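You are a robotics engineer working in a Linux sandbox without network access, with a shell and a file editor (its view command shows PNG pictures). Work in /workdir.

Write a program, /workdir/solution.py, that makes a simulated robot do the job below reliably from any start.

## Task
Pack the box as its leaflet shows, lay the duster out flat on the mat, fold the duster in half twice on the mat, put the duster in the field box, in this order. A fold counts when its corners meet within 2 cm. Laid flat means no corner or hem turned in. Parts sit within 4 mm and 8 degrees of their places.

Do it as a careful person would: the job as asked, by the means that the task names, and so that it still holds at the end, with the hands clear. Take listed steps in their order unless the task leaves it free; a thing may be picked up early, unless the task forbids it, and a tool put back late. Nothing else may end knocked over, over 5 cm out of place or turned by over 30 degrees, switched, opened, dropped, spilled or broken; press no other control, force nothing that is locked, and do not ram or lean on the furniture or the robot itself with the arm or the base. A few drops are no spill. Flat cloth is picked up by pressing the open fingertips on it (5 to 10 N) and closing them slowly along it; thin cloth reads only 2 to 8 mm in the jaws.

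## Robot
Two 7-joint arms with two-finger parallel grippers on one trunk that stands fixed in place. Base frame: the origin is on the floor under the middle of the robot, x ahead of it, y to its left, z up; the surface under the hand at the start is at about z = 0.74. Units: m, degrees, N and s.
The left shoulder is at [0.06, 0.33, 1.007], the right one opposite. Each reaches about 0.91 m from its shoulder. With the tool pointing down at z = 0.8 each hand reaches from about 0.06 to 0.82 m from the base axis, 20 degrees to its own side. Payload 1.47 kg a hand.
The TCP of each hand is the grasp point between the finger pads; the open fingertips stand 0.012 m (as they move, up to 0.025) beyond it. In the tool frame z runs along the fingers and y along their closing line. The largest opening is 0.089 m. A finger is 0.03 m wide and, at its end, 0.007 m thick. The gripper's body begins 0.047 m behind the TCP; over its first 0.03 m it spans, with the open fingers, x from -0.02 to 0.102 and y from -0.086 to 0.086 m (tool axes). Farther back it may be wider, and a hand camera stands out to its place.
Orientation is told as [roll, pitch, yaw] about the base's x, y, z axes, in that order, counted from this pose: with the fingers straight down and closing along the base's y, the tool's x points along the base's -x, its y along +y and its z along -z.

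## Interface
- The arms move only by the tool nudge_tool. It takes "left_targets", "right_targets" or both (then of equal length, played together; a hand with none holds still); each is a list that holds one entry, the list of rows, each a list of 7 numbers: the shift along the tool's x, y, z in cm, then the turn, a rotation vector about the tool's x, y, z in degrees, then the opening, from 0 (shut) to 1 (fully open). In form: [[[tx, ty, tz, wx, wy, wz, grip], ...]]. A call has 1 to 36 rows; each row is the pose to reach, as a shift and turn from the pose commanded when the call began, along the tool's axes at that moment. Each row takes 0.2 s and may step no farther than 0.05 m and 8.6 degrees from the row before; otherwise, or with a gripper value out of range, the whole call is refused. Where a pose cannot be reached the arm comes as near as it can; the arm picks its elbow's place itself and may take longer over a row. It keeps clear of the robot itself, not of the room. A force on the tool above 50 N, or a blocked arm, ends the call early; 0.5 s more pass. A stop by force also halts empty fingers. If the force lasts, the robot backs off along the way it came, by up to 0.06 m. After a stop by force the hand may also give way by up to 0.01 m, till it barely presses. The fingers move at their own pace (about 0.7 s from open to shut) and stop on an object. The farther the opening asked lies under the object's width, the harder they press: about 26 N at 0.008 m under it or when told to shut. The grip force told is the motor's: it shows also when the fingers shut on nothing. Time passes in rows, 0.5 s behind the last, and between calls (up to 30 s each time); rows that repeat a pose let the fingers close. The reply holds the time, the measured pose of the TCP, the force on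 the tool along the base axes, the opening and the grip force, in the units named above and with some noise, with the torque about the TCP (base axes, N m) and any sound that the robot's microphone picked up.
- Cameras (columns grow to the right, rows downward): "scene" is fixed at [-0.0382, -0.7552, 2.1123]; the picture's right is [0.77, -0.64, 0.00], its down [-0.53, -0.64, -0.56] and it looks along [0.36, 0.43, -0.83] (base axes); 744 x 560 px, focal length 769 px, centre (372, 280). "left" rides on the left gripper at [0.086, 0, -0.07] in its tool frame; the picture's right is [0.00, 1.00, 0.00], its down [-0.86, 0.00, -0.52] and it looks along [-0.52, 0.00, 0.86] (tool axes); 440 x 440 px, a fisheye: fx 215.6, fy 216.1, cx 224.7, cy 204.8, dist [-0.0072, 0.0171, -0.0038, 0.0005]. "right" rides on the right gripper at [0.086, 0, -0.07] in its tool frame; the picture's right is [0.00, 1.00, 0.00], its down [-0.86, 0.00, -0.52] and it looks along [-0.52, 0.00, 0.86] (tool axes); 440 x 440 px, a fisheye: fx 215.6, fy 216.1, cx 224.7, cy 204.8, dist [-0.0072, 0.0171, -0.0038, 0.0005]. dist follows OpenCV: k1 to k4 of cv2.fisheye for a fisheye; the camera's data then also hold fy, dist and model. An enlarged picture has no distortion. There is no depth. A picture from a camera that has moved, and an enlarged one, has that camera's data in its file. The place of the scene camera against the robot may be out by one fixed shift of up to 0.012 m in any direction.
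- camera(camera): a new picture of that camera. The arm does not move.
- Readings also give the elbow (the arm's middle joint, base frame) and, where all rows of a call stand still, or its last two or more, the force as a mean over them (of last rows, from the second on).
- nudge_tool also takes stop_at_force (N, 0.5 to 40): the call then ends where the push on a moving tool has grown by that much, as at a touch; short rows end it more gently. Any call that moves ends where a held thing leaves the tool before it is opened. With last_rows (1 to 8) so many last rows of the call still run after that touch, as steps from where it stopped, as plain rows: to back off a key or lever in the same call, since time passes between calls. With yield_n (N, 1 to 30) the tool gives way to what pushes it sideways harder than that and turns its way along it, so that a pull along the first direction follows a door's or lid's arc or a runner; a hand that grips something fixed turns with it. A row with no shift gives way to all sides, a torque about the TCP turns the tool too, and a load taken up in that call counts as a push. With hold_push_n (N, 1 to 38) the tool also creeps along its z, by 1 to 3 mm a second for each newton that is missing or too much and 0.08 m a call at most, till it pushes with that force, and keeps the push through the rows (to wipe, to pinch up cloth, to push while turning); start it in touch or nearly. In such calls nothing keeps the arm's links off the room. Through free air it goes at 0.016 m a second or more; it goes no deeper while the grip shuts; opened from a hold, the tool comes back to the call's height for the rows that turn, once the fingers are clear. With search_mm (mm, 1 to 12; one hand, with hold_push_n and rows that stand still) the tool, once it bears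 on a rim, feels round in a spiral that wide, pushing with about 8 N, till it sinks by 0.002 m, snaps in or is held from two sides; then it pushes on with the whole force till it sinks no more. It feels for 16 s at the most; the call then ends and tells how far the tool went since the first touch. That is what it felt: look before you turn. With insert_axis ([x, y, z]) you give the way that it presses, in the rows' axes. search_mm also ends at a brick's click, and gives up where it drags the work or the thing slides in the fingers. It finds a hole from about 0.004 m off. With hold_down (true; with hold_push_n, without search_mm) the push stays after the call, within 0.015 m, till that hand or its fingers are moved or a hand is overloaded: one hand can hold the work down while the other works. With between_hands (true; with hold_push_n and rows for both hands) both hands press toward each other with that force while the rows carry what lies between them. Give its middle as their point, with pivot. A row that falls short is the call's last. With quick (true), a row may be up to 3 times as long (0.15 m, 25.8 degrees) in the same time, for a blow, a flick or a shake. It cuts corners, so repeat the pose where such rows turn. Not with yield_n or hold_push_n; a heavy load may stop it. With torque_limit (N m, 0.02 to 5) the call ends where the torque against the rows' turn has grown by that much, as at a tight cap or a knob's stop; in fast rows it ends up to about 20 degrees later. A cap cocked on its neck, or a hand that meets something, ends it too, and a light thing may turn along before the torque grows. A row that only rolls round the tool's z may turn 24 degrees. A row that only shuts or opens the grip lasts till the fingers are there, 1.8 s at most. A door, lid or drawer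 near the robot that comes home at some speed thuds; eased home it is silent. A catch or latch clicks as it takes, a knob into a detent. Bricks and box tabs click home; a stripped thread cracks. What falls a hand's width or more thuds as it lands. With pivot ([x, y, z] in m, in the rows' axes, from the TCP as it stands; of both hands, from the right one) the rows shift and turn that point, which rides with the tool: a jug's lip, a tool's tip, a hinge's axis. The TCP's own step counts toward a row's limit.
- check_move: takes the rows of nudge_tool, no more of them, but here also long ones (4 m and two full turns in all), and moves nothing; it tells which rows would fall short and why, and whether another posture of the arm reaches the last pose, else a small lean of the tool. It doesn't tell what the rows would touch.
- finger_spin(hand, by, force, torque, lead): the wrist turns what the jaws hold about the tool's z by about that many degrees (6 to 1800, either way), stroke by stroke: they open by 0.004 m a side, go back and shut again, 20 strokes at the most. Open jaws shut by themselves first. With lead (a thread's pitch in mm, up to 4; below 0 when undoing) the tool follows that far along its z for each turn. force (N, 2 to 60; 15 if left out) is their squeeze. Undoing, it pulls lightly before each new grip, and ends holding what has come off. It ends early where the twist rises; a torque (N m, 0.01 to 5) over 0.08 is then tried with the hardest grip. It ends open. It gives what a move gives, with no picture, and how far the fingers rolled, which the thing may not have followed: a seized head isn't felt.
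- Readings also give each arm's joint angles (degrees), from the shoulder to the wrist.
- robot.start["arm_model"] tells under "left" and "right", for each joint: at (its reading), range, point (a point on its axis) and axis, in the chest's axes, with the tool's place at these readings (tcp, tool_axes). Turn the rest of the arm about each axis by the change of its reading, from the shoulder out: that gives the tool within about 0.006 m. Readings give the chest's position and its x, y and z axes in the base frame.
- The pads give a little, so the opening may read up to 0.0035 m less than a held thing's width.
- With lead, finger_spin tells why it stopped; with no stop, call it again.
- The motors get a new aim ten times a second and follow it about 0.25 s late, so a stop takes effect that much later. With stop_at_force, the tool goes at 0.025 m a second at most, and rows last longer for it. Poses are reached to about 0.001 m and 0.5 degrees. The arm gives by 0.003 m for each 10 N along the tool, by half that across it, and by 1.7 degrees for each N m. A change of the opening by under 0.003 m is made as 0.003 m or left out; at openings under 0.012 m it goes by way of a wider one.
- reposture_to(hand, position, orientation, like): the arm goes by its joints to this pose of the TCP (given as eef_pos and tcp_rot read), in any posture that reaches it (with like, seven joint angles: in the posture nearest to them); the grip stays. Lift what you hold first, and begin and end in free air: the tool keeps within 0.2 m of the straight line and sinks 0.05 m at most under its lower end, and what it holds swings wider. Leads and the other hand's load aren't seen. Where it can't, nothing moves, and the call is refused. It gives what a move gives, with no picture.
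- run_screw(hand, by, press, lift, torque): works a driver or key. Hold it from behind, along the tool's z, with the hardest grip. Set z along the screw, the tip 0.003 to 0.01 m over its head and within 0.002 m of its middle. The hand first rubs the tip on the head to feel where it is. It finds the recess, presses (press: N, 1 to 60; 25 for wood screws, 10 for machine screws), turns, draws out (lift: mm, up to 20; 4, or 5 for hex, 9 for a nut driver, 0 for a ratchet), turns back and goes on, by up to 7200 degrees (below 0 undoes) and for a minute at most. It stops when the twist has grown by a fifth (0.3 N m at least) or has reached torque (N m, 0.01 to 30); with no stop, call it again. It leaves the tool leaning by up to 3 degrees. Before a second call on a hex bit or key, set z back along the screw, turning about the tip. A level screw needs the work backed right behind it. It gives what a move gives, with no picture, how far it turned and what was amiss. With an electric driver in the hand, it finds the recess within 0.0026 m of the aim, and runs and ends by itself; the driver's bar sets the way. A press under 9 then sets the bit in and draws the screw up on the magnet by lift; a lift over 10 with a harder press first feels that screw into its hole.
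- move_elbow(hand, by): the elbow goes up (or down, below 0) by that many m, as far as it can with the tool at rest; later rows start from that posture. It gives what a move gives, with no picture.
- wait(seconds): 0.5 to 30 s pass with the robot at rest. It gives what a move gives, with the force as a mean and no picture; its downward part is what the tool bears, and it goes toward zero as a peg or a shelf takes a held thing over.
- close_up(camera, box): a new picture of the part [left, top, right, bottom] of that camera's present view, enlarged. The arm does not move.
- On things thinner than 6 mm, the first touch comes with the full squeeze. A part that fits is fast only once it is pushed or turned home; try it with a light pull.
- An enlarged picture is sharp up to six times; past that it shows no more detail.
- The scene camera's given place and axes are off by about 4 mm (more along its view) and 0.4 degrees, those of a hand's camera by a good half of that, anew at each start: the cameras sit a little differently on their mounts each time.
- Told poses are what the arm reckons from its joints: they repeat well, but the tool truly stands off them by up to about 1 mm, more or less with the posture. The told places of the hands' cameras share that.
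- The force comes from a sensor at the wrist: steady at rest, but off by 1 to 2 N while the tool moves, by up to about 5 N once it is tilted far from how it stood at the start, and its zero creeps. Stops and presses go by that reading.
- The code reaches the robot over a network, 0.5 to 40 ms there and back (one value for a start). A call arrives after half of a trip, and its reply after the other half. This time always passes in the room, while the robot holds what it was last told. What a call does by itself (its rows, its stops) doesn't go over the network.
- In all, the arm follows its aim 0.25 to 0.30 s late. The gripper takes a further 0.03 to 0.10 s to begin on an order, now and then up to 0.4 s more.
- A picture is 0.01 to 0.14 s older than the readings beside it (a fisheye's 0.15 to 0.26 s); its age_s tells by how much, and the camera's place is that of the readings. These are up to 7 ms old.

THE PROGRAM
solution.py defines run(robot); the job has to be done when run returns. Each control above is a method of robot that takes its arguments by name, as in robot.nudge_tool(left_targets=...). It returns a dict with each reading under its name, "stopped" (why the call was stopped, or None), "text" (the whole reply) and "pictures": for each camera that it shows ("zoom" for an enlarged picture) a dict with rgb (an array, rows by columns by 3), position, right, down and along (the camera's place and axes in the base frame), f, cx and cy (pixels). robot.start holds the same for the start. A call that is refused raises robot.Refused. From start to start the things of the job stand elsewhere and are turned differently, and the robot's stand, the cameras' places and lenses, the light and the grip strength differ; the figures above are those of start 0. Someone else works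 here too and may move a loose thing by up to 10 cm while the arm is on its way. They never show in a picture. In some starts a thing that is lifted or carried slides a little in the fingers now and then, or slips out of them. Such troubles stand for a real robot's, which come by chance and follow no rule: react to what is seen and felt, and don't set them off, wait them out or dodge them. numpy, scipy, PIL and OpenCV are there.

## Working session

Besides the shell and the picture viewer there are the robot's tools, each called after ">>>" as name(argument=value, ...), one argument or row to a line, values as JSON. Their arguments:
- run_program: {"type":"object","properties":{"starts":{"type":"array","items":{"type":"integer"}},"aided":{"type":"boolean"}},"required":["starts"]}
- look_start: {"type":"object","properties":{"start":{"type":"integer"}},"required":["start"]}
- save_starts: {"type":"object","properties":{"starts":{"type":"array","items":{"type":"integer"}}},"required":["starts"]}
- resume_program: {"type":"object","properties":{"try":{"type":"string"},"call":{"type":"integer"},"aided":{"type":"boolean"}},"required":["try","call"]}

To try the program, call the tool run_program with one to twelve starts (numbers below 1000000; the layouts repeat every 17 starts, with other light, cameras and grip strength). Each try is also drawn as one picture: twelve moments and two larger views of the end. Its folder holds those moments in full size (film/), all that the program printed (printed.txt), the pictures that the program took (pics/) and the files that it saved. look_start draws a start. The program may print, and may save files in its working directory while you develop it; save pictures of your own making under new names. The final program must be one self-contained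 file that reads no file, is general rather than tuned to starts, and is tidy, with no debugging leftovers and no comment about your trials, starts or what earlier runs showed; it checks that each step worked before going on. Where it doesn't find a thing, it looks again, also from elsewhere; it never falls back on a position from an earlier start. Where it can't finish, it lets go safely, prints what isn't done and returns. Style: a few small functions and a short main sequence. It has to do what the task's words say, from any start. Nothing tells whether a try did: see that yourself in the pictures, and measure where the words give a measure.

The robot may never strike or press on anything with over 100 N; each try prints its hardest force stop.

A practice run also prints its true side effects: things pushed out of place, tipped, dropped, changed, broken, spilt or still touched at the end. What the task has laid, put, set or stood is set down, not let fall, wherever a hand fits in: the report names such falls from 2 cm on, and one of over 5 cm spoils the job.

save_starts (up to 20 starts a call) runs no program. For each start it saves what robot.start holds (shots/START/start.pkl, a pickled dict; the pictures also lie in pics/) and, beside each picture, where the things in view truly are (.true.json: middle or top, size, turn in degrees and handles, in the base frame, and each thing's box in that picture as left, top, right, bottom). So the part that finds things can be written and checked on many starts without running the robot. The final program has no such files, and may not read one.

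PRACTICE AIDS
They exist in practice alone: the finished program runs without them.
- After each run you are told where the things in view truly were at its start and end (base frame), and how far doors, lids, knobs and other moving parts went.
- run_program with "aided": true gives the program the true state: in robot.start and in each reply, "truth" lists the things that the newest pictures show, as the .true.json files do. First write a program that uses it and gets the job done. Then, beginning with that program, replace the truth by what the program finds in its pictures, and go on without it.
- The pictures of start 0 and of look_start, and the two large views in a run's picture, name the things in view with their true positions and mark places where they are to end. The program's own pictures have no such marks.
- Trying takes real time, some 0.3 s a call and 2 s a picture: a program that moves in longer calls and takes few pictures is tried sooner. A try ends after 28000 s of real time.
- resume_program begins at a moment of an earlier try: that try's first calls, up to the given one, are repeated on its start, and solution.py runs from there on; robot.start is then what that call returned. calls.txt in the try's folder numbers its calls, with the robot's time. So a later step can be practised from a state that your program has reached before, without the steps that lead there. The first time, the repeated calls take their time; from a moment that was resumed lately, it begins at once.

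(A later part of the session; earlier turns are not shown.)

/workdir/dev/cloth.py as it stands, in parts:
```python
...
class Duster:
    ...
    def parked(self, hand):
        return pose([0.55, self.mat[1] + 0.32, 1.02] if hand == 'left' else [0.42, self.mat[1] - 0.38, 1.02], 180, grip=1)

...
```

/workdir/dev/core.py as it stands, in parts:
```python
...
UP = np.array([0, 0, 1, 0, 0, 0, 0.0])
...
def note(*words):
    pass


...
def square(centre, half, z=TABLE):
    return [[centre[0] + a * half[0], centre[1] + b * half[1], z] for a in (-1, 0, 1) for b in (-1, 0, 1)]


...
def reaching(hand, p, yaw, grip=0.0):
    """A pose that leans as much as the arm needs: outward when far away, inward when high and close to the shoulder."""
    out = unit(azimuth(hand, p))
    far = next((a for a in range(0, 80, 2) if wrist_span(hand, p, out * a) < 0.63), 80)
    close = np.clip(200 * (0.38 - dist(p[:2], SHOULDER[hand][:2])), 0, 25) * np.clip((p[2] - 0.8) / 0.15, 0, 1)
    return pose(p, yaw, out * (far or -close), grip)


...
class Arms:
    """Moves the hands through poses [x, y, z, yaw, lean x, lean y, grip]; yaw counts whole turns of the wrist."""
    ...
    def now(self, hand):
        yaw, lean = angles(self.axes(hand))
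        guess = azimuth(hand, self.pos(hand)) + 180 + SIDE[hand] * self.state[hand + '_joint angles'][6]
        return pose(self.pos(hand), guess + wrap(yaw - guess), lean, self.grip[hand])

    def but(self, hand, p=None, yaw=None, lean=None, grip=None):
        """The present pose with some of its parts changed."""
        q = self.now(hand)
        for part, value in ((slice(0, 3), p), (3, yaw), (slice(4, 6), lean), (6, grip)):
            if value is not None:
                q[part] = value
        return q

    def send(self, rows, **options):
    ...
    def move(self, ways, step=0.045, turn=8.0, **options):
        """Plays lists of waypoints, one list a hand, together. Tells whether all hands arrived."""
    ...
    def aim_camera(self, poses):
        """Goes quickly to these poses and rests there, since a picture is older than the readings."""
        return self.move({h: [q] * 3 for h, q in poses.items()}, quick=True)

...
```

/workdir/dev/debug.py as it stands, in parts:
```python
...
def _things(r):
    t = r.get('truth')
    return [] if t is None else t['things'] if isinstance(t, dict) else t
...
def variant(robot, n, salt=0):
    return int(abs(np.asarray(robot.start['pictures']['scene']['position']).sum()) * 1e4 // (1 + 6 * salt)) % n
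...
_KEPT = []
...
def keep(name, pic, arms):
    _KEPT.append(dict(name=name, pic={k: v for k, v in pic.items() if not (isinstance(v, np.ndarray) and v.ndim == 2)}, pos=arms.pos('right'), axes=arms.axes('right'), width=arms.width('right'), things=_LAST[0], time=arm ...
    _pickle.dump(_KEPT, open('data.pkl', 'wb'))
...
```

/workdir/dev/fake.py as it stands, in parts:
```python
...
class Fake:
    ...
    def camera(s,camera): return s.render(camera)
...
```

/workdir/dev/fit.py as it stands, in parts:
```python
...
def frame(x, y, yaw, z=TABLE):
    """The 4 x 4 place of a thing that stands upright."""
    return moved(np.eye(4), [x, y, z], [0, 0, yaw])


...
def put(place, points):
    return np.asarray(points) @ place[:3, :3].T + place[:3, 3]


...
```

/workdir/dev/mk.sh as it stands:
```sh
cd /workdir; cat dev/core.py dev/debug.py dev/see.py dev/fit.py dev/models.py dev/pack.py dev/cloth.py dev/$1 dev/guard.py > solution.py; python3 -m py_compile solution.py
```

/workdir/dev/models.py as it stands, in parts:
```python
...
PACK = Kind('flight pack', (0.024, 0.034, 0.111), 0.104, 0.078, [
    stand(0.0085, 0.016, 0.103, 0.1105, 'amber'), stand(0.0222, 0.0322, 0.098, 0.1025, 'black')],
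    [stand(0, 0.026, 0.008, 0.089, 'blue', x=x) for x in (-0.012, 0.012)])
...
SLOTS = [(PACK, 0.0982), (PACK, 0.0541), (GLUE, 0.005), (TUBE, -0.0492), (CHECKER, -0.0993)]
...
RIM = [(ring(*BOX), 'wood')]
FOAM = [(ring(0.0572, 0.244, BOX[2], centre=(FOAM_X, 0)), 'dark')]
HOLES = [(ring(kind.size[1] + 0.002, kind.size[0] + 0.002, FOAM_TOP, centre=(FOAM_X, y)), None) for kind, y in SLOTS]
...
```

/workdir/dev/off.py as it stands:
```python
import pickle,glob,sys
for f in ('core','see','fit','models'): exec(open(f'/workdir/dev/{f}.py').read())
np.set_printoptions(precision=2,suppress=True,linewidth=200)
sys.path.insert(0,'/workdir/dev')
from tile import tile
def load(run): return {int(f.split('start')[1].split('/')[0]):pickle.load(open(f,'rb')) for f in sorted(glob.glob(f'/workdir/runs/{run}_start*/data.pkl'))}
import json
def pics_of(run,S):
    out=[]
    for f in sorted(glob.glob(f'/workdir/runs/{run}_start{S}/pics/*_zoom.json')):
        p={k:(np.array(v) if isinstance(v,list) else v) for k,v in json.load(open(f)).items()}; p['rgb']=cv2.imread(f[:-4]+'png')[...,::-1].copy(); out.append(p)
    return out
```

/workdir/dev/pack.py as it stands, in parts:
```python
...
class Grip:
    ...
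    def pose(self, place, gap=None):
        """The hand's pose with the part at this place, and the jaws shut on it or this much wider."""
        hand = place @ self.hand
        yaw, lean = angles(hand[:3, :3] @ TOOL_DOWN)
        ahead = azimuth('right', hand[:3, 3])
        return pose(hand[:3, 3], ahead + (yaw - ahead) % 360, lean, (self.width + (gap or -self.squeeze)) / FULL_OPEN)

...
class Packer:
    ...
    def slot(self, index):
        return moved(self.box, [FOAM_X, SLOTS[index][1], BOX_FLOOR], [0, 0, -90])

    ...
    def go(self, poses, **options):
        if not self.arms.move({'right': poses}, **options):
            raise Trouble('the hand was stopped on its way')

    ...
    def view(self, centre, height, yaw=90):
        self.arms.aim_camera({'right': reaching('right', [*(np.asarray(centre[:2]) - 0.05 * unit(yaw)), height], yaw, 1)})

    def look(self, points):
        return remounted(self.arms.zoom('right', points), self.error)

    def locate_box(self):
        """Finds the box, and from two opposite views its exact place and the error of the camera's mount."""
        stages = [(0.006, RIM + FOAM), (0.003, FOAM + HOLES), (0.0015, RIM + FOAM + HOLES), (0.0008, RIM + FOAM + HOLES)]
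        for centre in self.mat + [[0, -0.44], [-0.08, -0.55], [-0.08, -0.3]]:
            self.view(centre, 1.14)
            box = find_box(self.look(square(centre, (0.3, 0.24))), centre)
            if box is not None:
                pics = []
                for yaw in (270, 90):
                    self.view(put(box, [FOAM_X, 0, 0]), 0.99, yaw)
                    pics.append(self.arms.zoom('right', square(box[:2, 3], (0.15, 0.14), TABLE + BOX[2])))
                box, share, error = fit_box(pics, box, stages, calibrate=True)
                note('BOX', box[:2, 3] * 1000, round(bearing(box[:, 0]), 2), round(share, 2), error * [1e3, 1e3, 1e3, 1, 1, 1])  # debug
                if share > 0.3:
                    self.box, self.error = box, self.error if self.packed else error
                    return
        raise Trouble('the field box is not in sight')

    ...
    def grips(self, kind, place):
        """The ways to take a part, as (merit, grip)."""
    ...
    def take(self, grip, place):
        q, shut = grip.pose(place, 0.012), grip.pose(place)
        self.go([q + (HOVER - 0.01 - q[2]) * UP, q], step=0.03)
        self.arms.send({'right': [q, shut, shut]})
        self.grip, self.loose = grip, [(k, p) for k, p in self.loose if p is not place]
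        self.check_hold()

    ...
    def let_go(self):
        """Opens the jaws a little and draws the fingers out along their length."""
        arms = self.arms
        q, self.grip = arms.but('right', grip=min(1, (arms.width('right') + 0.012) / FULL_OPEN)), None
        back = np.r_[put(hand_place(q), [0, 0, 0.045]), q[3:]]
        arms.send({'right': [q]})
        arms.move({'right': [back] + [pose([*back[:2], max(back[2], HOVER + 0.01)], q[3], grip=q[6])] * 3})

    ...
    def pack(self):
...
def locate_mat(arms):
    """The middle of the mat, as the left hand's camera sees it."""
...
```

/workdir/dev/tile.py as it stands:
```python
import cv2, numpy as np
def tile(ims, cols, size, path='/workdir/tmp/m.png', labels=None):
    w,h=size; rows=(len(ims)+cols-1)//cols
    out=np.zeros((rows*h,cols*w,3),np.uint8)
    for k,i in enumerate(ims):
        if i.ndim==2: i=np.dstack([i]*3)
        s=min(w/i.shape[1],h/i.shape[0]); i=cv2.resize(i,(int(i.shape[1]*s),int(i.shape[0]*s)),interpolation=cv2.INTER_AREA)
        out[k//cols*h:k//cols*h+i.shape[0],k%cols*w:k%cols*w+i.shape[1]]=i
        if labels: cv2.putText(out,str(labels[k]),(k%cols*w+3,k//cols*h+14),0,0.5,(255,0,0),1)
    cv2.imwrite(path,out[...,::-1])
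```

View /workdir/tmp/m.png

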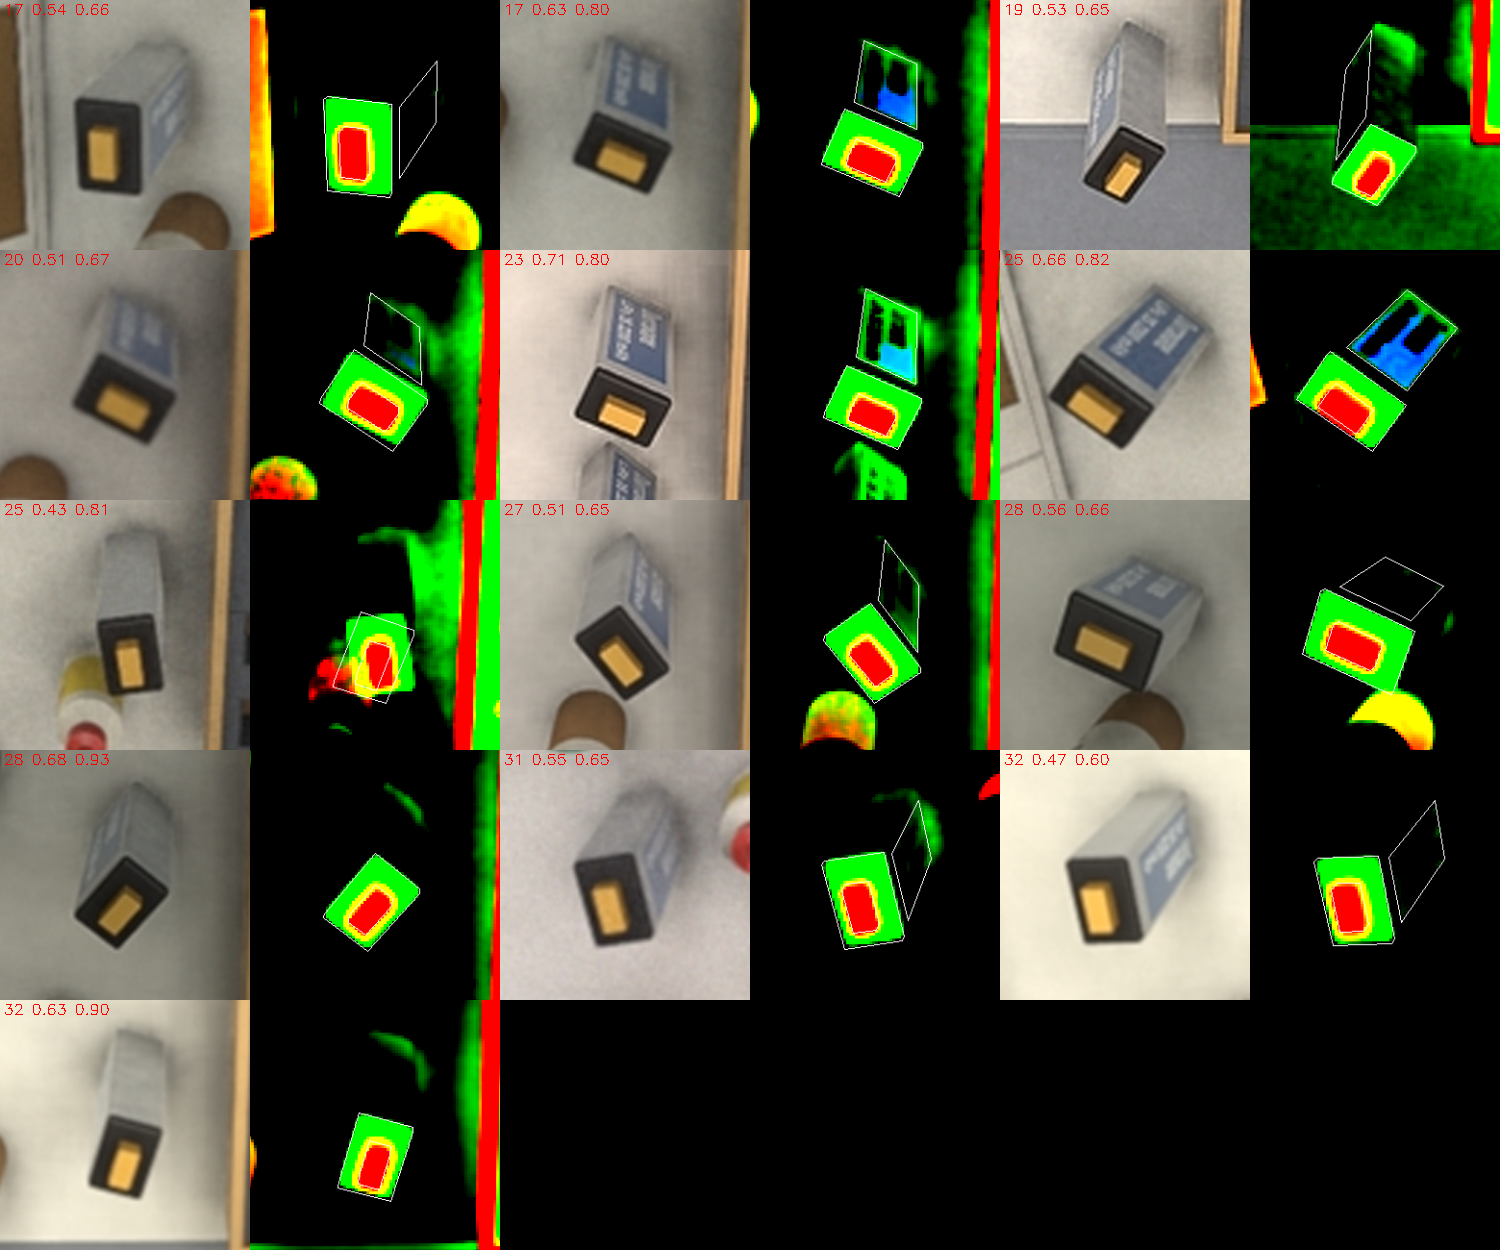

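```bash
cd /workdir && python3 - <<'EOF'
import re
s=open('dev/pack.py').read()
s=s.replace("stages = [(0.006, RIM + FOAM), (0.003, FOAM + HOLES), (0.0015, RIM + FOAM + HOLES), (0.0008, RIM + FOAM + HOLES)]","stages = [(0.015, RIM + FOAM), (0.008, RIM + FOAM)] + [(reach, RIM + FOAM + HOLES) for reach in (0.004, 0.002, 0.001)]")
open('dev/pack.py','w').write(s)
EOF
cat > dev/main_drop.py <<'EOF'


CAP = 900
def run(robot):
    arms = Arms(robot)
    mat = locate_mat(arms)
    arms.move({'left': [Duster(arms, mat).parked('left')]}, quick=True)
    p = Packer(arms, mat)
    p.locate_box()
    K = {k.name: k for k, _ in SLOTS}
    rng = np.random.default_rng(variant(robot, 1000))
    done = []
    def things():
        p.view(put(p.box, [0.165, -0.01, 0])[:2], 1.14)
        return [t for t in _things(robot.camera(camera='right')) if t['name'] in K and 'centre' in t]
    for n in range(4):
        T = things()
        p.loose = [(K[t['name']], frame(*t['centre'][:2], t['yaw'])) for t in T if t['tilt'] < 5]
        C = [(k, pl, g) for k, pl in p.loose if pl[0, 3] > 0.53 for g in [max(p.grips(k, pl), key=lambda o: o[0], default=None)] if g]
        if not C:
            break
        kind, place, (_, grip) = C[rng.integers(len(C))]
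        try:
            p.take(grip, place)
            q = arms.now('right')
            i = [k for k, _ in SLOTS].index(kind) + (kind is PACK) * rng.integers(2)
            t = rng.choice([0.2, 0.5, 0.8, 1.0, 1.1])
            xy = q[:2] + t * (p.slot(i)[:2, 3] - q[:2]) + rng.normal(0, 0.006, 2)
            up = q + 0.145 * UP
            end = pose([*xy, q[2] + (0.08 if t > 0.9 else rng.uniform(0.08, 0.145))], q[3] + (90 - q[3]) * rng.uniform(0, 1), rng.normal(0, 6, 2), q[6])
            p.go([up, np.r_[xy, up[2], end[3:]], end])
            arms.send({'right': [arms.but('right', grip=q[6] + 0.35)] * 3})
            p.grip = None
            p.go([arms.but('right', [*xy, 1.05], lean=(0, 0))])
        except Trouble as e:
            note('TROUBLE', e); p.let_go()
    p.locate_box()
    T = things()
    note('FINAL', [(t['name'], t['centre'], t['tilt']) for t in T])
    for r, (centre, yaw) in enumerate([(put(p.box, [0.225, -0.01, 0])[:2], 90), (put(p.box, [0.06, 0, 0])[:2], 90), (put(p.box, [0.2, 0, 0])[:2], 270)]):
        p.view(centre - [0.06 * (r != 1), 0], 1.14, yaw)
        keep(f'survey{r}', p.look(square(centre, (0.15, 0.21), 0.82)), arms)
        for j, d in enumerate([(-0.07, -0.1), (0.07, -0.1), (-0.07, 0.1), (0.07, 0.1)]):
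            if r != 1:
                keep(f'tile{r}{j}', p.look(square(centre + d, (0.13, 0.15), 0.76)), arms)
    yaws = [270, 90]
    for j, t in enumerate(T):
        c = np.array(t['centre'][:2]) + rng.normal(0, 0.008, 2)
        if 0.2 < c[0] < 0.75 and (t['tilt'] > 4 or c[0] < 0.53):
            for yaw in yaws:
                arms.aim_camera({'right': reaching('right', [*c, 0.97], yaw, 1)})
                keep(f'close{j}', p.look(square(c, (0.085, 0.085), 0.77)), arms)
                _KEPT[-1]['what'] = t
            yaws = yaws[::-1]
    _KEPT[0]['box'] = p.box
    _pickle.dump(_KEPT, open('data.pkl', 'wb'))
EOF
sh dev/mk.sh main_drop.py
```

```text
(no output)
```

>>> run_program(
  starts=[17,19,20,22,23,24,25,26,27,28,31,32],
  aided=true,
)

```text
start 17: the program ran to its end; ended at 93 s after 80 calls; force stops 0; side effects: none; picture: runs/059_start17/film.png
truly, at the start (base frame, m): flight pack middle [0.559, -0.413, 0.795], turned 65.0 degrees; flight pack middle [0.642, -0.461, 0.795], turned 174.0 degrees; glue bottle middle [0.597, -0.539, 0.791], turned -156.0 degrees; propeller tube middle [0.635, -0.395, 0.807], turned -169.0 degrees; cell checker middle [0.542, -0.544, 0.778], turned 3.0 degrees; duster middle [0.694, 0.086, 0.761], its own corners [[0.65, 0.173, 0.741], [0.605, 0.092, 0.754], [0.756, -0.012, 0.8], [0.741, 0.162, 0.745]], 17% lying open; mat top [0.482, 0.024, 0.74], turned -90.0 degrees; field box top [0.344, -0.421, 0.746], turned -90.0 degrees; field box middle [0.375, -0.421, 0.763], turned -90.0 degrees; field box leaflet middle [0.807, -0.334, 0.873], turned -98.0 degrees
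truly, at the end (base frame, m): flight pack middle [0.559, -0.413, 0.795], turned 65.0 degrees; flight pack middle [0.497, -0.345, 0.797], turned 0.0 degrees; glue bottle middle [0.61, -0.51, 0.755], turned 72.0 degrees; propeller tube middle [0.532, -0.451, 0.807], turned 125.0 degrees; cell checker middle [0.542, -0.548, 0.771], turned 0.0 degrees; duster middle [0.694, 0.086, 0.761], its own corners [[0.65, 0.173, 0.741], [0.605, 0.092, 0.754], [0.756, -0.012, 0.8], [0.741, 0.162, 0.745]], 17% lying open; mat top [0.482, 0.024, 0.74], turned -90.0 degrees; field box top [0.343, -0.421, 0.746], turned -90.0 degrees; field box middle [0.375, -0.421, 0.763], turned -90.0 degrees; folded teal t-shirt middle [0.378, 0.461, 0.771], turned -89.0 degrees; folded teal t-shirt middle [0.376, 0.453, 0.75], turned -91.0 degrees; motor leaflet middle [0.763, -0.764, 0.873], turned 0.0 degrees; field box leaflet middle [0.807, -0.334, 0.873], turned -98.0 degrees; charging chart middle [0.243, -0.764, 0.873], turned 0.0 degrees; carton of wheels middle [0.937, 0.31, 1.236], turned -88.0 degrees

start 19: the program ran to its end; ended at 112 s after 88 calls; force stops 0; side effects: none; picture: runs/059_start19/film.png
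truly, at the start (base frame, m): flight pack middle [0.556, -0.217, 0.795], turned -31.0 degrees; flight pack middle [0.603, -0.375, 0.795], turned -69.0 degrees; glue bottle middle [0.565, -0.317, 0.791], turned 136.0 degrees; propeller tube middle [0.665, -0.21, 0.807], turned 82.0 degrees; cell checker middle [0.558, -0.449, 0.778], turned 124.0 degrees; duster middle [0.619, 0.193, 0.762], its own corners [[0.566, 0.287, 0.741], [0.531, 0.225, 0.753], [0.707, 0.058, 0.744], [0.609, 0.256, 0.763]], 20% lying open; mat top [0.482, 0.124, 0.74], turned -90.0 degrees; field box top [0.343, -0.321, 0.746], turned -90.0 degrees; field box middle [0.375, -0.321, 0.763], turned -90.0 degrees
truly, at the end (base frame, m): flight pack middle [0.472, -0.269, 0.792], turned -161.0 degrees; flight pack middle [0.603, -0.375, 0.795], turned -69.0 degrees; glue bottle middle [0.468, -0.393, 0.795], turned 179.0 degrees; propeller tube middle [0.366, -0.375, 0.764], turned 89.0 degrees; cell checker middle [0.45, -0.521, 0.748], turned 124.0 degrees; duster middle [0.619, 0.193, 0.762], its own corners [[0.566, 0.287, 0.741], [0.531, 0.225, 0.753], [0.707, 0.058, 0.744], [0.609, 0.256, 0.763]], 20% lying open; mat top [0.482, 0.124, 0.74], turned -90.0 degrees; field box top [0.343, -0.321, 0.746], turned -90.0 degrees; field box middle [0.375, -0.321, 0.763], turned -90.0 degrees; charging chart middle [0.243, -0.664, 0.873], turned 0.0 degrees; folded teal t-shirt middle [0.378, 0.561, 0.771], turned -89.0 degrees; folded teal t-shirt middle [0.376, 0.553, 0.75], turned -91.0 degrees; motor leaflet middle [0.763, -0.664, 0.873], turned 0.0 degrees; motor bell middle [0.633, -0.843, 0.757], turned -90.0 degrees

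start 20: the program ran to its end; ended at 96 s after 85 calls; force stops 0; side effects: none; picture: runs/059_start20/film.png
truly, at the start (base frame, m): flight pack middle [0.554, -0.442, 0.795], turned -119.0 degrees; flight pack middle [0.632, -0.552, 0.795], turned -25.0 degrees; glue bottle middle [0.626, -0.492, 0.791], turned 41.0 degrees; propeller tube middle [0.604, -0.365, 0.807], turned 176.0 degrees; cell checker middle [0.622, -0.287, 0.778], turned -72.0 degrees; duster middle [0.666, 0.005, 0.762], its own corners [[0.605, 0.087, 0.741], [0.569, 0.022, 0.747], [0.776, -0.113, 0.746], [0.716, 0.078, 0.741]], 19% lying open; mat top [0.482, 0.024, 0.74], turned -90.0 degrees; field box top [0.343, -0.421, 0.746], turned -90.0 degrees; charging chart middle [0.243, -0.764, 0.873], turned 0.0 degrees; field box middle [0.375, -0.421, 0.763], turned -90.0 degrees
truly, at the end (base frame, m): flight pack middle [0.61, -0.5, 0.757], turned -101.0 degrees; flight pack middle [0.611, -0.412, 0.757], turned -145.0 degrees; glue bottle middle [0.644, -0.639, 0.755], turned -111.0 degrees; propeller tube middle [0.682, -0.354, 0.758], turned 94.0 degrees; cell checker middle [0.433, -0.587, 0.748], turned 108.0 degrees; duster middle [0.666, 0.005, 0.762], its own corners [[0.605, 0.087, 0.741], [0.569, 0.022, 0.747], [0.776, -0.113, 0.746], [0.716, 0.078, 0.741]], 19% lying open; mat top [0.482, 0.024, 0.74], turned -90.0 degrees; field box top [0.343, -0.421, 0.746], turned -90.0 degrees; field box middle [0.375, -0.421, 0.763], turned -90.0 degrees; charging chart middle [0.243, -0.764, 0.873], turned 0.0 degrees; folded teal t-shirt middle [0.378, 0.461, 0.771], turned -89.0 degrees; folded teal t-shirt middle [0.376, 0.453, 0.75], turned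 -91.0 degrees; motor leaflet middle [0.757, -0.772, 0.873], turned 2.0 degrees

start 22: the program ran to its end; ended at 98 s after 85 calls; force stops 0; side effects: none; picture: runs/059_start22/film.png
truly, at the start (base frame, m): flight pack middle [0.581, -0.298, 0.795], turned -87.0 degrees; flight pack middle [0.652, -0.301, 0.795], turned -133.0 degrees; glue bottle middle [0.556, -0.403, 0.791], turned -24.0 degrees; propeller tube middle [0.652, -0.373, 0.807], turned -107.0 degrees; cell checker middle [0.589, -0.534, 0.778], turned 133.0 degrees; duster middle [0.691, 0.079, 0.762], its own corners [[0.655, 0.162, 0.741], [0.601, 0.102, 0.741], [0.737, -0.06, 0.741], [0.664, 0.11, 0.79]], 17% lying open; mat top [0.482, 0.024, 0.74], turned -90.0 degrees; field box top [0.343, -0.421, 0.746], turned -90.0 degrees; field box middle [0.375, -0.421, 0.763], turned -90.0 degrees
truly, at the end (base frame, m): flight pack middle [0.445, -0.154, 0.752], turned 59.0 degrees; flight pack middle [0.594, -0.243, 0.757], turned -138.0 degrees; glue bottle middle [0.453, -0.39, 0.8], turned 5.0 degrees; propeller tube middle [0.669, -0.359, 0.758], turned -162.0 degrees; cell checker middle [0.589, -0.534, 0.778], turned 133.0 degrees; duster middle [0.691, 0.079, 0.762], its own corners [[0.655, 0.162, 0.741], [0.601, 0.102, 0.741], [0.737, -0.06, 0.741], [0.664, 0.11, 0.79]], 17% lying open; mat top [0.482, 0.024, 0.74], turned -90.0 degrees; field box top [0.343, -0.421, 0.746], turned -90.0 degrees; field box leaflet middle [0.847, -0.354, 0.873], turned -98.0 degrees; folded teal t-shirt middle [0.378, 0.461, 0.771], turned -89.0 degrees; field box middle [0.375, -0.421, 0.763], turned -90.0 degrees; folded teal t-shirt middle [0.376, 0.453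, 0.75], turned -91.0 degrees; carton of bands middle [0.937, -0.395, 1.225], turned -92.0 degrees; carton of straps middle [0.937, -0.288, 1.228], turned -88.0 degrees; carton of collets middle [0.937, -0.178, 1.234], turned -93.0 degrees; motor leaflet middle [0.763, -0.764, 0.873], turned 0.0 degrees

start 23: the program ran to its end; ended at 98 s after 85 calls; force stops 0; side effects: none; picture: runs/059_start23/film.png
truly, at the start (base frame, m): flight pack middle [0.563, -0.31, 0.795], turned 49.0 degrees; flight pack middle [0.556, -0.393, 0.795], turned 65.0 degrees; glue bottle middle [0.686, -0.542, 0.791], turned -160.0 degrees; propeller tube middle [0.649, -0.461, 0.807], turned 117.0 degrees; cell checker middle [0.677, -0.316, 0.778], turned -128.0 degrees; duster middle [0.652, 0.01, 0.763], its own corners [[0.598, 0.089, 0.741], [0.559, 0.022, 0.747], [0.758, -0.084, 0.763], [0.623, 0.066, 0.781]], 18% lying open; mat top [0.482, 0.024, 0.74], turned -90.0 degrees; field box top [0.343, -0.421, 0.746], turned -90.0 degrees; charging chart middle [0.243, -0.764, 0.873], turned 0.0 degrees; field box middle [0.375, -0.421, 0.763], turned -90.0 degrees; folded teal t-shirt middle [0.378, 0.461, 0.771], turned -89.0 degrees; folded teal t-shirt middle [0.376, 0.453, 0.75], turned -91.0 degrees
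truly, at the end (base frame, m): flight pack middle [0.472, -0.4, 0.792], turned -2.0 degrees; flight pack middle [0.565, -0.477, 0.752], turned -102.0 degrees; glue bottle middle [0.526, -0.49, 0.755], turned -180.0 degrees; propeller tube middle [0.606, -0.575, 0.758], turned 145.0 degrees; cell checker middle [0.677, -0.316, 0.778], turned -128.0 degrees; duster middle [0.652, 0.01, 0.763], its own corners [[0.598, 0.089, 0.741], [0.559, 0.022, 0.747], [0.758, -0.084, 0.763], [0.623, 0.066, 0.781]], 18% lying open; mat top [0.482, 0.024, 0.74], turned -90.0 degrees; field box top [0.343, -0.421, 0.746], turned -90.0 degrees; motor leaflet middle [0.763, -0.764, 0.873], turned 0.0 degrees; folded teal t-shirt middle [0.378, 0.461, 0.771], turned -89.0 degrees; field box middle [0.374, -0.421, 0.763], turned -90.0 degrees; folded teal t-shirt middle [0.376, 0.453, 0.75], turned -91.0 degrees; field box leaflet middle [0.856, -0.288, 0.873], turned -84.0 degrees; charging chart middle [0.243, -0.764, 0.873], turned 0.0 degrees

start 24: the program ran to its end; ended at 109 s after 91 calls; force stops 0; side effects: none; picture: runs/059_start24/film.png
truly, at the start (base frame, m): flight pack middle [0.472, -0.585, 0.795], turned -90.0 degrees; flight pack middle [0.597, -0.318, 0.795], turned 163.0 degrees; glue bottle middle [0.671, -0.346, 0.791], turned 14.0 degrees; propeller tube middle [0.554, -0.459, 0.807], turned 107.0 degrees; cell checker middle [0.665, -0.404, 0.778], turned 81.0 degrees; duster middle [0.58, 0.056, 0.76], its own corners [[0.527, 0.15, 0.741], [0.481, 0.082, 0.748], [0.683, -0.082, 0.741], [0.571, 0.127, 0.747]], 20% lying open; mat top [0.482, 0.024, 0.74], turned -90.0 degrees; field box top [0.344, -0.421, 0.746], turned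 -90.0 degrees; field box middle [0.375, -0.421, 0.763], turned -90.0 degrees; folded teal t-shirt middle [0.378, 0.461, 0.771], turned -89.0 degrees; folded teal t-shirt middle [0.376, 0.453, 0.75], turned -91.0 degrees
truly, at the end (base frame, m): flight pack middle [0.472, -0.585, 0.795], turned -90.0 degrees; flight pack middle [0.46, -0.245, 0.773], turned -92.0 degrees; glue bottle middle [0.691, -0.399, 0.755], turned 22.0 degrees; propeller tube middle [0.599, -0.614, 0.758], turned -59.0 degrees; cell checker middle [0.548, -0.567, 0.764], turned 32.0 degrees; duster middle [0.58, 0.056, 0.76], its own corners [[0.527, 0.15, 0.741], [0.481, 0.082, 0.748], [0.683, -0.082, 0.741], [0.571, 0.127, 0.747]], 20% lying open; mat top [0.482, 0.024, 0.74], turned -90.0 degrees; field box top [0.343, -0.421, 0.746], turned -90.0 degrees; field box middle [0.375, -0.421, 0.763], turned -90.0 degrees; folded teal t-shirt middle [0.378, 0.461, 0.771], turned -89.0 degrees; motor leaflet middle [0.763, -0.764, 0.873], turned 0.0 degrees; folded teal t-shirt middle [0.376, 0.453, 0.75], turned -91.0 degrees; charging chart middle [0.243, -0.764, 0.873], turned 0.0 degrees; field box leaflet middle [0.859, -0.324, 0.873], turned -84.0 degrees

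start 25: the program ran to its end; ended at 102 s after 81 calls; force stops 0; side effects: none; picture: runs/059_start25/film.png
truly, at the start (base frame, m): flight pack middle [0.686, -0.327, 0.795], turned -131.0 degrees; flight pack middle [0.547, -0.287, 0.795], turned 8.0 degrees; glue bottle middle [0.567, -0.233, 0.791], turned 123.0 degrees; propeller tube middle [0.64, -0.191, 0.807], turned -92.0 degrees; cell checker middle [0.679, -0.441, 0.778], turned 87.0 degrees; duster middle [0.673, 0.103, 0.763], its own corners [[0.62, 0.199, 0.741], [0.57, 0.119, 0.751], [0.777, 0.001, 0.741], [0.668, 0.119, 0.791]], 17% lying open; mat top [0.482, 0.124, 0.74], turned -90.0 degrees; field box top [0.343, -0.321, 0.746], turned -90.0 degrees; charging chart middle [0.243, -0.664, 0.873], turned 0.0 degrees; field box middle [0.375, -0.321, 0.763], turned -90.0 degrees
truly, at the end (base frame, m): flight pack middle [0.687, -0.326, 0.795], turned -131.0 degrees; flight pack middle [0.567, -0.209, 0.757], turned -29.0 degrees; glue bottle middle [0.664, -0.288, 0.755], turned -64.0 degrees; propeller tube middle [0.64, -0.191, 0.807], turned -92.0 degrees; cell checker middle [0.459, -0.362, 0.792], turned 0.0 degrees; duster middle [0.673, 0.103, 0.763], its own corners [[0.62, 0.199, 0.741], [0.57, 0.119, 0.751], [0.777, 0.001, 0.741], [0.668, 0.119, 0.791]], 17% lying open; mat top [0.482, 0.124, 0.74], turned -90.0 degrees; field box top [0.343, -0.321, 0.746], turned -90.0 degrees; field box middle [0.375, -0.321, 0.763], turned -90.0 degrees; folded teal t-shirt middle [0.378, 0.561, 0.771], turned -89.0 degrees; folded teal t-shirt middle [0.376, 0.553, 0.75], turned -91.0 degrees; charging chart middle [0.243, -0.664, 0.873], turned 0.0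 degrees; field box leaflet middle [0.844, -0.215, 0.873], turned -88.0 degrees; carton of wheels middle [0.937, 0.41, 1.236], turned -88.0 degrees

start 26: the program ran to its end; ended at 109 s after 91 calls; force stops 0; side effects: none; picture: runs/059_start26/film.png
truly, at the start (base frame, m): flight pack middle [0.635, -0.551, 0.795], turned 59.0 degrees; flight pack middle [0.504, -0.59, 0.795], turned -6.0 degrees; glue bottle middle [0.565, -0.504, 0.791], turned -115.0 degrees; propeller tube middle [0.555, -0.348, 0.807], turned 18.0 degrees; cell checker middle [0.601, -0.406, 0.778], turned 90.0 degrees; duster middle [0.575, 0.004, 0.76], its own corners [[0.536, 0.104, 0.741], [0.478, 0.043, 0.741], [0.647, -0.127, 0.741], [0.701, 0.019, 0.741]], 22% lying open; mat top [0.482, 0.024, 0.74], turned -90.0 degrees; field box top [0.343, -0.421, 0.746], turned -90.0 degrees; field box middle [0.375, -0.421, 0.763], turned -90.0 degrees; charging chart middle [0.243, -0.764, 0.873], turned 0.0 degrees; field box leaflet middle [0.848, -0.335, 0.873], turned -97.0 degrees
truly, at the end (base frame, m): flight pack middle [0.662, -0.37, 0.757], turned -113.0 degrees; flight pack middle [0.504, -0.59, 0.795], turned -6.0 degrees; glue bottle middle [0.564, -0.388, 0.755], turned 33.0 degrees; propeller tube middle [0.571, -0.449, 0.781], turned -100.0 degrees; cell checker middle [0.399, -0.449, 0.754], turned -3.0 degrees; duster middle [0.575, 0.004, 0.76], its own corners [[0.536, 0.104, 0.741], [0.478, 0.043, 0.741], [0.647, -0.127, 0.741], [0.701, 0.019, 0.741]], 22% lying open; mat top [0.482, 0.024, 0.74], turned -90.0 degrees; field box top [0.343, -0.421, 0.746], turned -90.0 degrees; field box middle [0.375, -0.421, 0.763],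 turned -90.0 degrees; folded teal t-shirt middle [0.378, 0.461, 0.771], turned -89.0 degrees; folded teal t-shirt middle [0.376, 0.453, 0.75], turned -91.0 degrees; charging chart middle [0.243, -0.764, 0.873], turned 0.0 degrees; carton of wheels middle [0.937, 0.31, 1.236], turned -88.0 degrees

start 27: the program ran to its end; ended at 97 s after 81 calls; force stops 0; side effects: none; picture: runs/059_start27/film.png
truly, at the start (base frame, m): flight pack middle [0.562, -0.365, 0.795], turned 36.0 degrees; flight pack middle [0.653, -0.39, 0.795], turned -30.0 degrees; glue bottle middle [0.546, -0.492, 0.791], turned 172.0 degrees; propeller tube middle [0.584, -0.287, 0.807], turned -164.0 degrees; cell checker middle [0.676, -0.285, 0.778], turned 1.0 degrees; duster middle [0.607, 0.083, 0.761], its own corners [[0.535, 0.173, 0.741], [0.513, 0.097, 0.752], [0.699, -0.016, 0.741], [0.605, 0.16, 0.762]], 20% lying open; mat top [0.482, 0.074, 0.74], turned -90.0 degrees; field box top [0.343, -0.371, 0.746], turned -90.0 degrees; field box middle [0.375, -0.371, 0.763], turned -90.0 degrees
truly, at the end (base frame, m): flight pack middle [0.541, -0.32, 0.795], turned 90.0 degrees; flight pack middle [0.559, -0.209, 0.752], turned -179.0 degrees; glue bottle middle [0.561, -0.377, 0.755], turned 160.0 degrees; propeller tube middle [0.584, -0.287, 0.807], turned -164.0 degrees; cell checker middle [0.479, -0.424, 0.804], turned -4.0 degrees; duster middle [0.607, 0.083, 0.761], its own corners [[0.535, 0.173, 0.741], [0.513, 0.097, 0.752], [0.699, -0.016, 0.741], [0.605, 0.16, 0.762]], 20% lying open; mat top [0.482, 0.074, 0.74], turned -90.0 degrees; field box top [0.343, -0.371, 0.746], turned -90.0 degrees; field box middle [0.375,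 -0.371, 0.763], turned -90.0 degrees; folded teal t-shirt middle [0.378, 0.511, 0.771], turned -89.0 degrees; folded teal t-shirt middle [0.376, 0.503, 0.75], turned -91.0 degrees; charging chart middle [0.243, -0.714, 0.873], turned 0.0 degrees; field box leaflet middle [0.858, -0.288, 0.873], turned -93.0 degrees; motor leaflet middle [0.763, -0.714, 0.873], turned 0.0 degrees

start 28: the program ran to its end; ended at 101 s after 85 calls; force stops 0; side effects: none; picture: runs/059_start28/film.png
truly, at the start (base frame, m): flight pack middle [0.565, -0.413, 0.795], turned 140.0 degrees; flight pack middle [0.63, -0.5, 0.795], turned -115.0 degrees; glue bottle middle [0.603, -0.306, 0.791], turned 177.0 degrees; propeller tube middle [0.642, -0.443, 0.807], turned 72.0 degrees; cell checker middle [0.551, -0.535, 0.778], turned -132.0 degrees; duster middle [0.612, 0.044, 0.761], its own corners [[0.545, 0.13, 0.741], [0.513, 0.06, 0.741], [0.718, -0.068, 0.751], [0.62, 0.104, 0.741]], 19% lying open; mat top [0.482, 0.024, 0.74], turned -90.0 degrees; field box top [0.343, -0.421, 0.746], turned -90.0 degrees; charging chart middle [0.243, -0.764, 0.873], turned 0.0 degrees; field box middle [0.375, -0.421, 0.763], turned -90.0 degrees
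truly, at the end (base frame, m): flight pack middle [0.481, -0.362, 0.835], turned 133.0 degrees; flight pack middle [0.63, -0.5, 0.795], turned -115.0 degrees; glue bottle middle [0.561, -0.373, 0.755], turned 137.0 degrees; propeller tube middle [0.657, -0.451, 0.758], turned 94.0 degrees; cell checker middle [0.567, -0.522, 0.764], turned 47.0 degrees; duster middle [0.612, 0.044, 0.761], its own corners [[0.545, 0.13, 0.741], [0.513, 0.06, 0.741], [0.718, -0.068, 0.751], [0.62, 0.104, 0.741]], 19% lying open; mat top [0.482, 0.024, 0.74], turned -90.0 degrees; field box top [0.343, -0.421, 0.746], turned -90.0 degrees; field box middle [0.375, -0.421, 0.763], turned -90.0 degrees; folded teal t-shirt middle [0.378, 0.461, 0.771], turned -89.0 degrees; folded teal t-shirt middle [0.376, 0.453, 0.75], turned -91.0 degrees; motor leaflet middle [0.763, -0.764, 0.873], turned 0.0 degrees; field box leaflet middle [0.815, -0.302, 0.873], turned -87.0 degrees; charging chart middle [0.243, -0.764, 0.873], turned 0.0 degrees

start 31: the program ran to its end; ended at 101 s after 86 calls; force stops 0; side effects: none; picture: runs/059_start31/film.png
truly, at the start (base frame, m): flight pack middle [0.612, -0.393, 0.795], turned 9.0 degrees; flight pack middle [0.591, -0.238, 0.795], turned 98.0 degrees; glue bottle middle [0.561, -0.406, 0.791], turned 103.0 degrees; propeller tube middle [0.614, -0.47, 0.807], turned 176.0 degrees; cell checker middle [0.616, -0.285, 0.778], turned -98.0 degrees; duster middle [0.607, 0.072, 0.762], its own corners [[0.548, 0.163, 0.741], [0.511, 0.102, 0.744], [0.703, -0.046, 0.742], [0.595, 0.109, 0.802]], 21% lying open; mat top [0.482, 0.074, 0.74], turned -90.0 degrees; field box top [0.343, -0.371, 0.746], turned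 -90.0 degrees; field box middle [0.375, -0.371, 0.763], turned -90.0 degrees
truly, at the end (base frame, m): flight pack middle [0.597, -0.308, 0.757], turned -159.0 degrees; flight pack middle [0.529, -0.332, 0.752], turned -11.0 degrees; glue bottle middle [0.561, -0.406, 0.791], turned 103.0 degrees; propeller tube middle [0.624, -0.483, 0.758], turned -115.0 degrees; cell checker middle [0.642, -0.262, 0.748], turned -145.0 degrees; duster middle [0.607, 0.072, 0.762], its own corners [[0.548, 0.163, 0.741], [0.511, 0.102, 0.744], [0.703, -0.046, 0.742], [0.595, 0.109, 0.802]], 21% lying open; mat top [0.482, 0.074, 0.74], turned -90.0 degrees; field box top [0.343, -0.371, 0.746], turned -90.0 degrees; field box leaflet middle [0.842, -0.283, 0.873], turned -84.0 degrees; folded teal t-shirt middle [0.378, 0.511, 0.771], turned -89.0 degrees; field box middle [0.375, -0.371, 0.763], turned -90.0 degrees; folded teal t-shirt middle [0.376, 0.503, 0.75], turned -91.0 degrees; carton of straps middle [0.937, -0.238, 1.228], turned -88.0 degrees; carton of collets middle [0.937, -0.128, 1.234], turned -93.0 degrees

start 32: the program ran to its end; ended at 107 s after 85 calls; force stops 0; side effects: none; picture: runs/059_start32/film.png
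truly, at the start (base frame, m): flight pack middle [0.558, -0.376, 0.795], turned 163.0 degrees; flight pack middle [0.67, -0.433, 0.795], turned 2.0 degrees; glue bottle middle [0.695, -0.307, 0.791], turned 88.0 degrees; propeller tube middle [0.64, -0.329, 0.807], turned -62.0 degrees; cell checker middle [0.545, -0.591, 0.778], turned 18.0 degrees; duster middle [0.614, 0.017, 0.761], its own corners [[0.553, 0.106, 0.741], [0.524, 0.035, 0.745], [0.737, -0.085, 0.741], [0.591, 0.059, 0.781]], 18% lying open; mat top [0.482, 0.024, 0.74], turned -90.0 degrees; field box top [0.343, -0.421, 0.746], turned -90.0 degrees; charging chart middle [0.243, -0.764, 0.873], turned 0.0 degrees; field box middle [0.375, -0.421, 0.763], turned -90.0 degrees
truly, at the end (base frame, m): flight pack middle [0.569, -0.397, 0.752], turned 35.0 degrees; flight pack middle [0.681, -0.523, 0.752], turned -147.0 degrees; glue bottle middle [0.587, -0.493, 0.755], turned 178.0 degrees; propeller tube middle [0.64, -0.329, 0.807], turned -62.0 degrees; cell checker middle [0.537, -0.459, 0.748], turned -4.0 degrees; duster middle [0.614, 0.017, 0.761], its own corners [[0.553, 0.106, 0.741], [0.524, 0.035, 0.745], [0.737, -0.085, 0.741], [0.591, 0.059, 0.781]], 18% lying open; mat top [0.482, 0.024, 0.74], turned -90.0 degrees; field box top [0.343, -0.421, 0.746], turned -90.0 degrees; field box middle [0.375, -0.421, 0.763], turned -90.0 degrees; folded teal t-shirt middle [0.378, 0.461, 0.771], turned -89.0 degrees; folded teal t-shirt middle [0.376, 0.453, 0.75], turned -91.0 degrees; field box leaflet middle [0.869, -0.304, 0.873], turned -87.0 degrees; motor leaflet middle [0.763, -0.764, 0.873], turned 0.0 degrees; charging chart middle [0.243, -0.764, 0.873], turned 0.0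 degrees
```

```bash
cd /workdir && python3 - <<'EOF'
exec(open('/workdir/dev/off.py').read())
D=load('059'); ims=[];L=[]
for s,d in D.items():
    seen=set()
    for i,k in enumerate(d):
        if k['name'].startswith('close') and k['name'] not in seen:
            seen.add(k['name']); ims.append(k['pic']['rgb']); L.append(f"{s} {k['name'][5:]} {k['what']['name'][:6]} t{k['what']['tilt']}")
print(len(ims))
tile(ims,8,(200,200),labels=L)
EOF
```

```text
48
```

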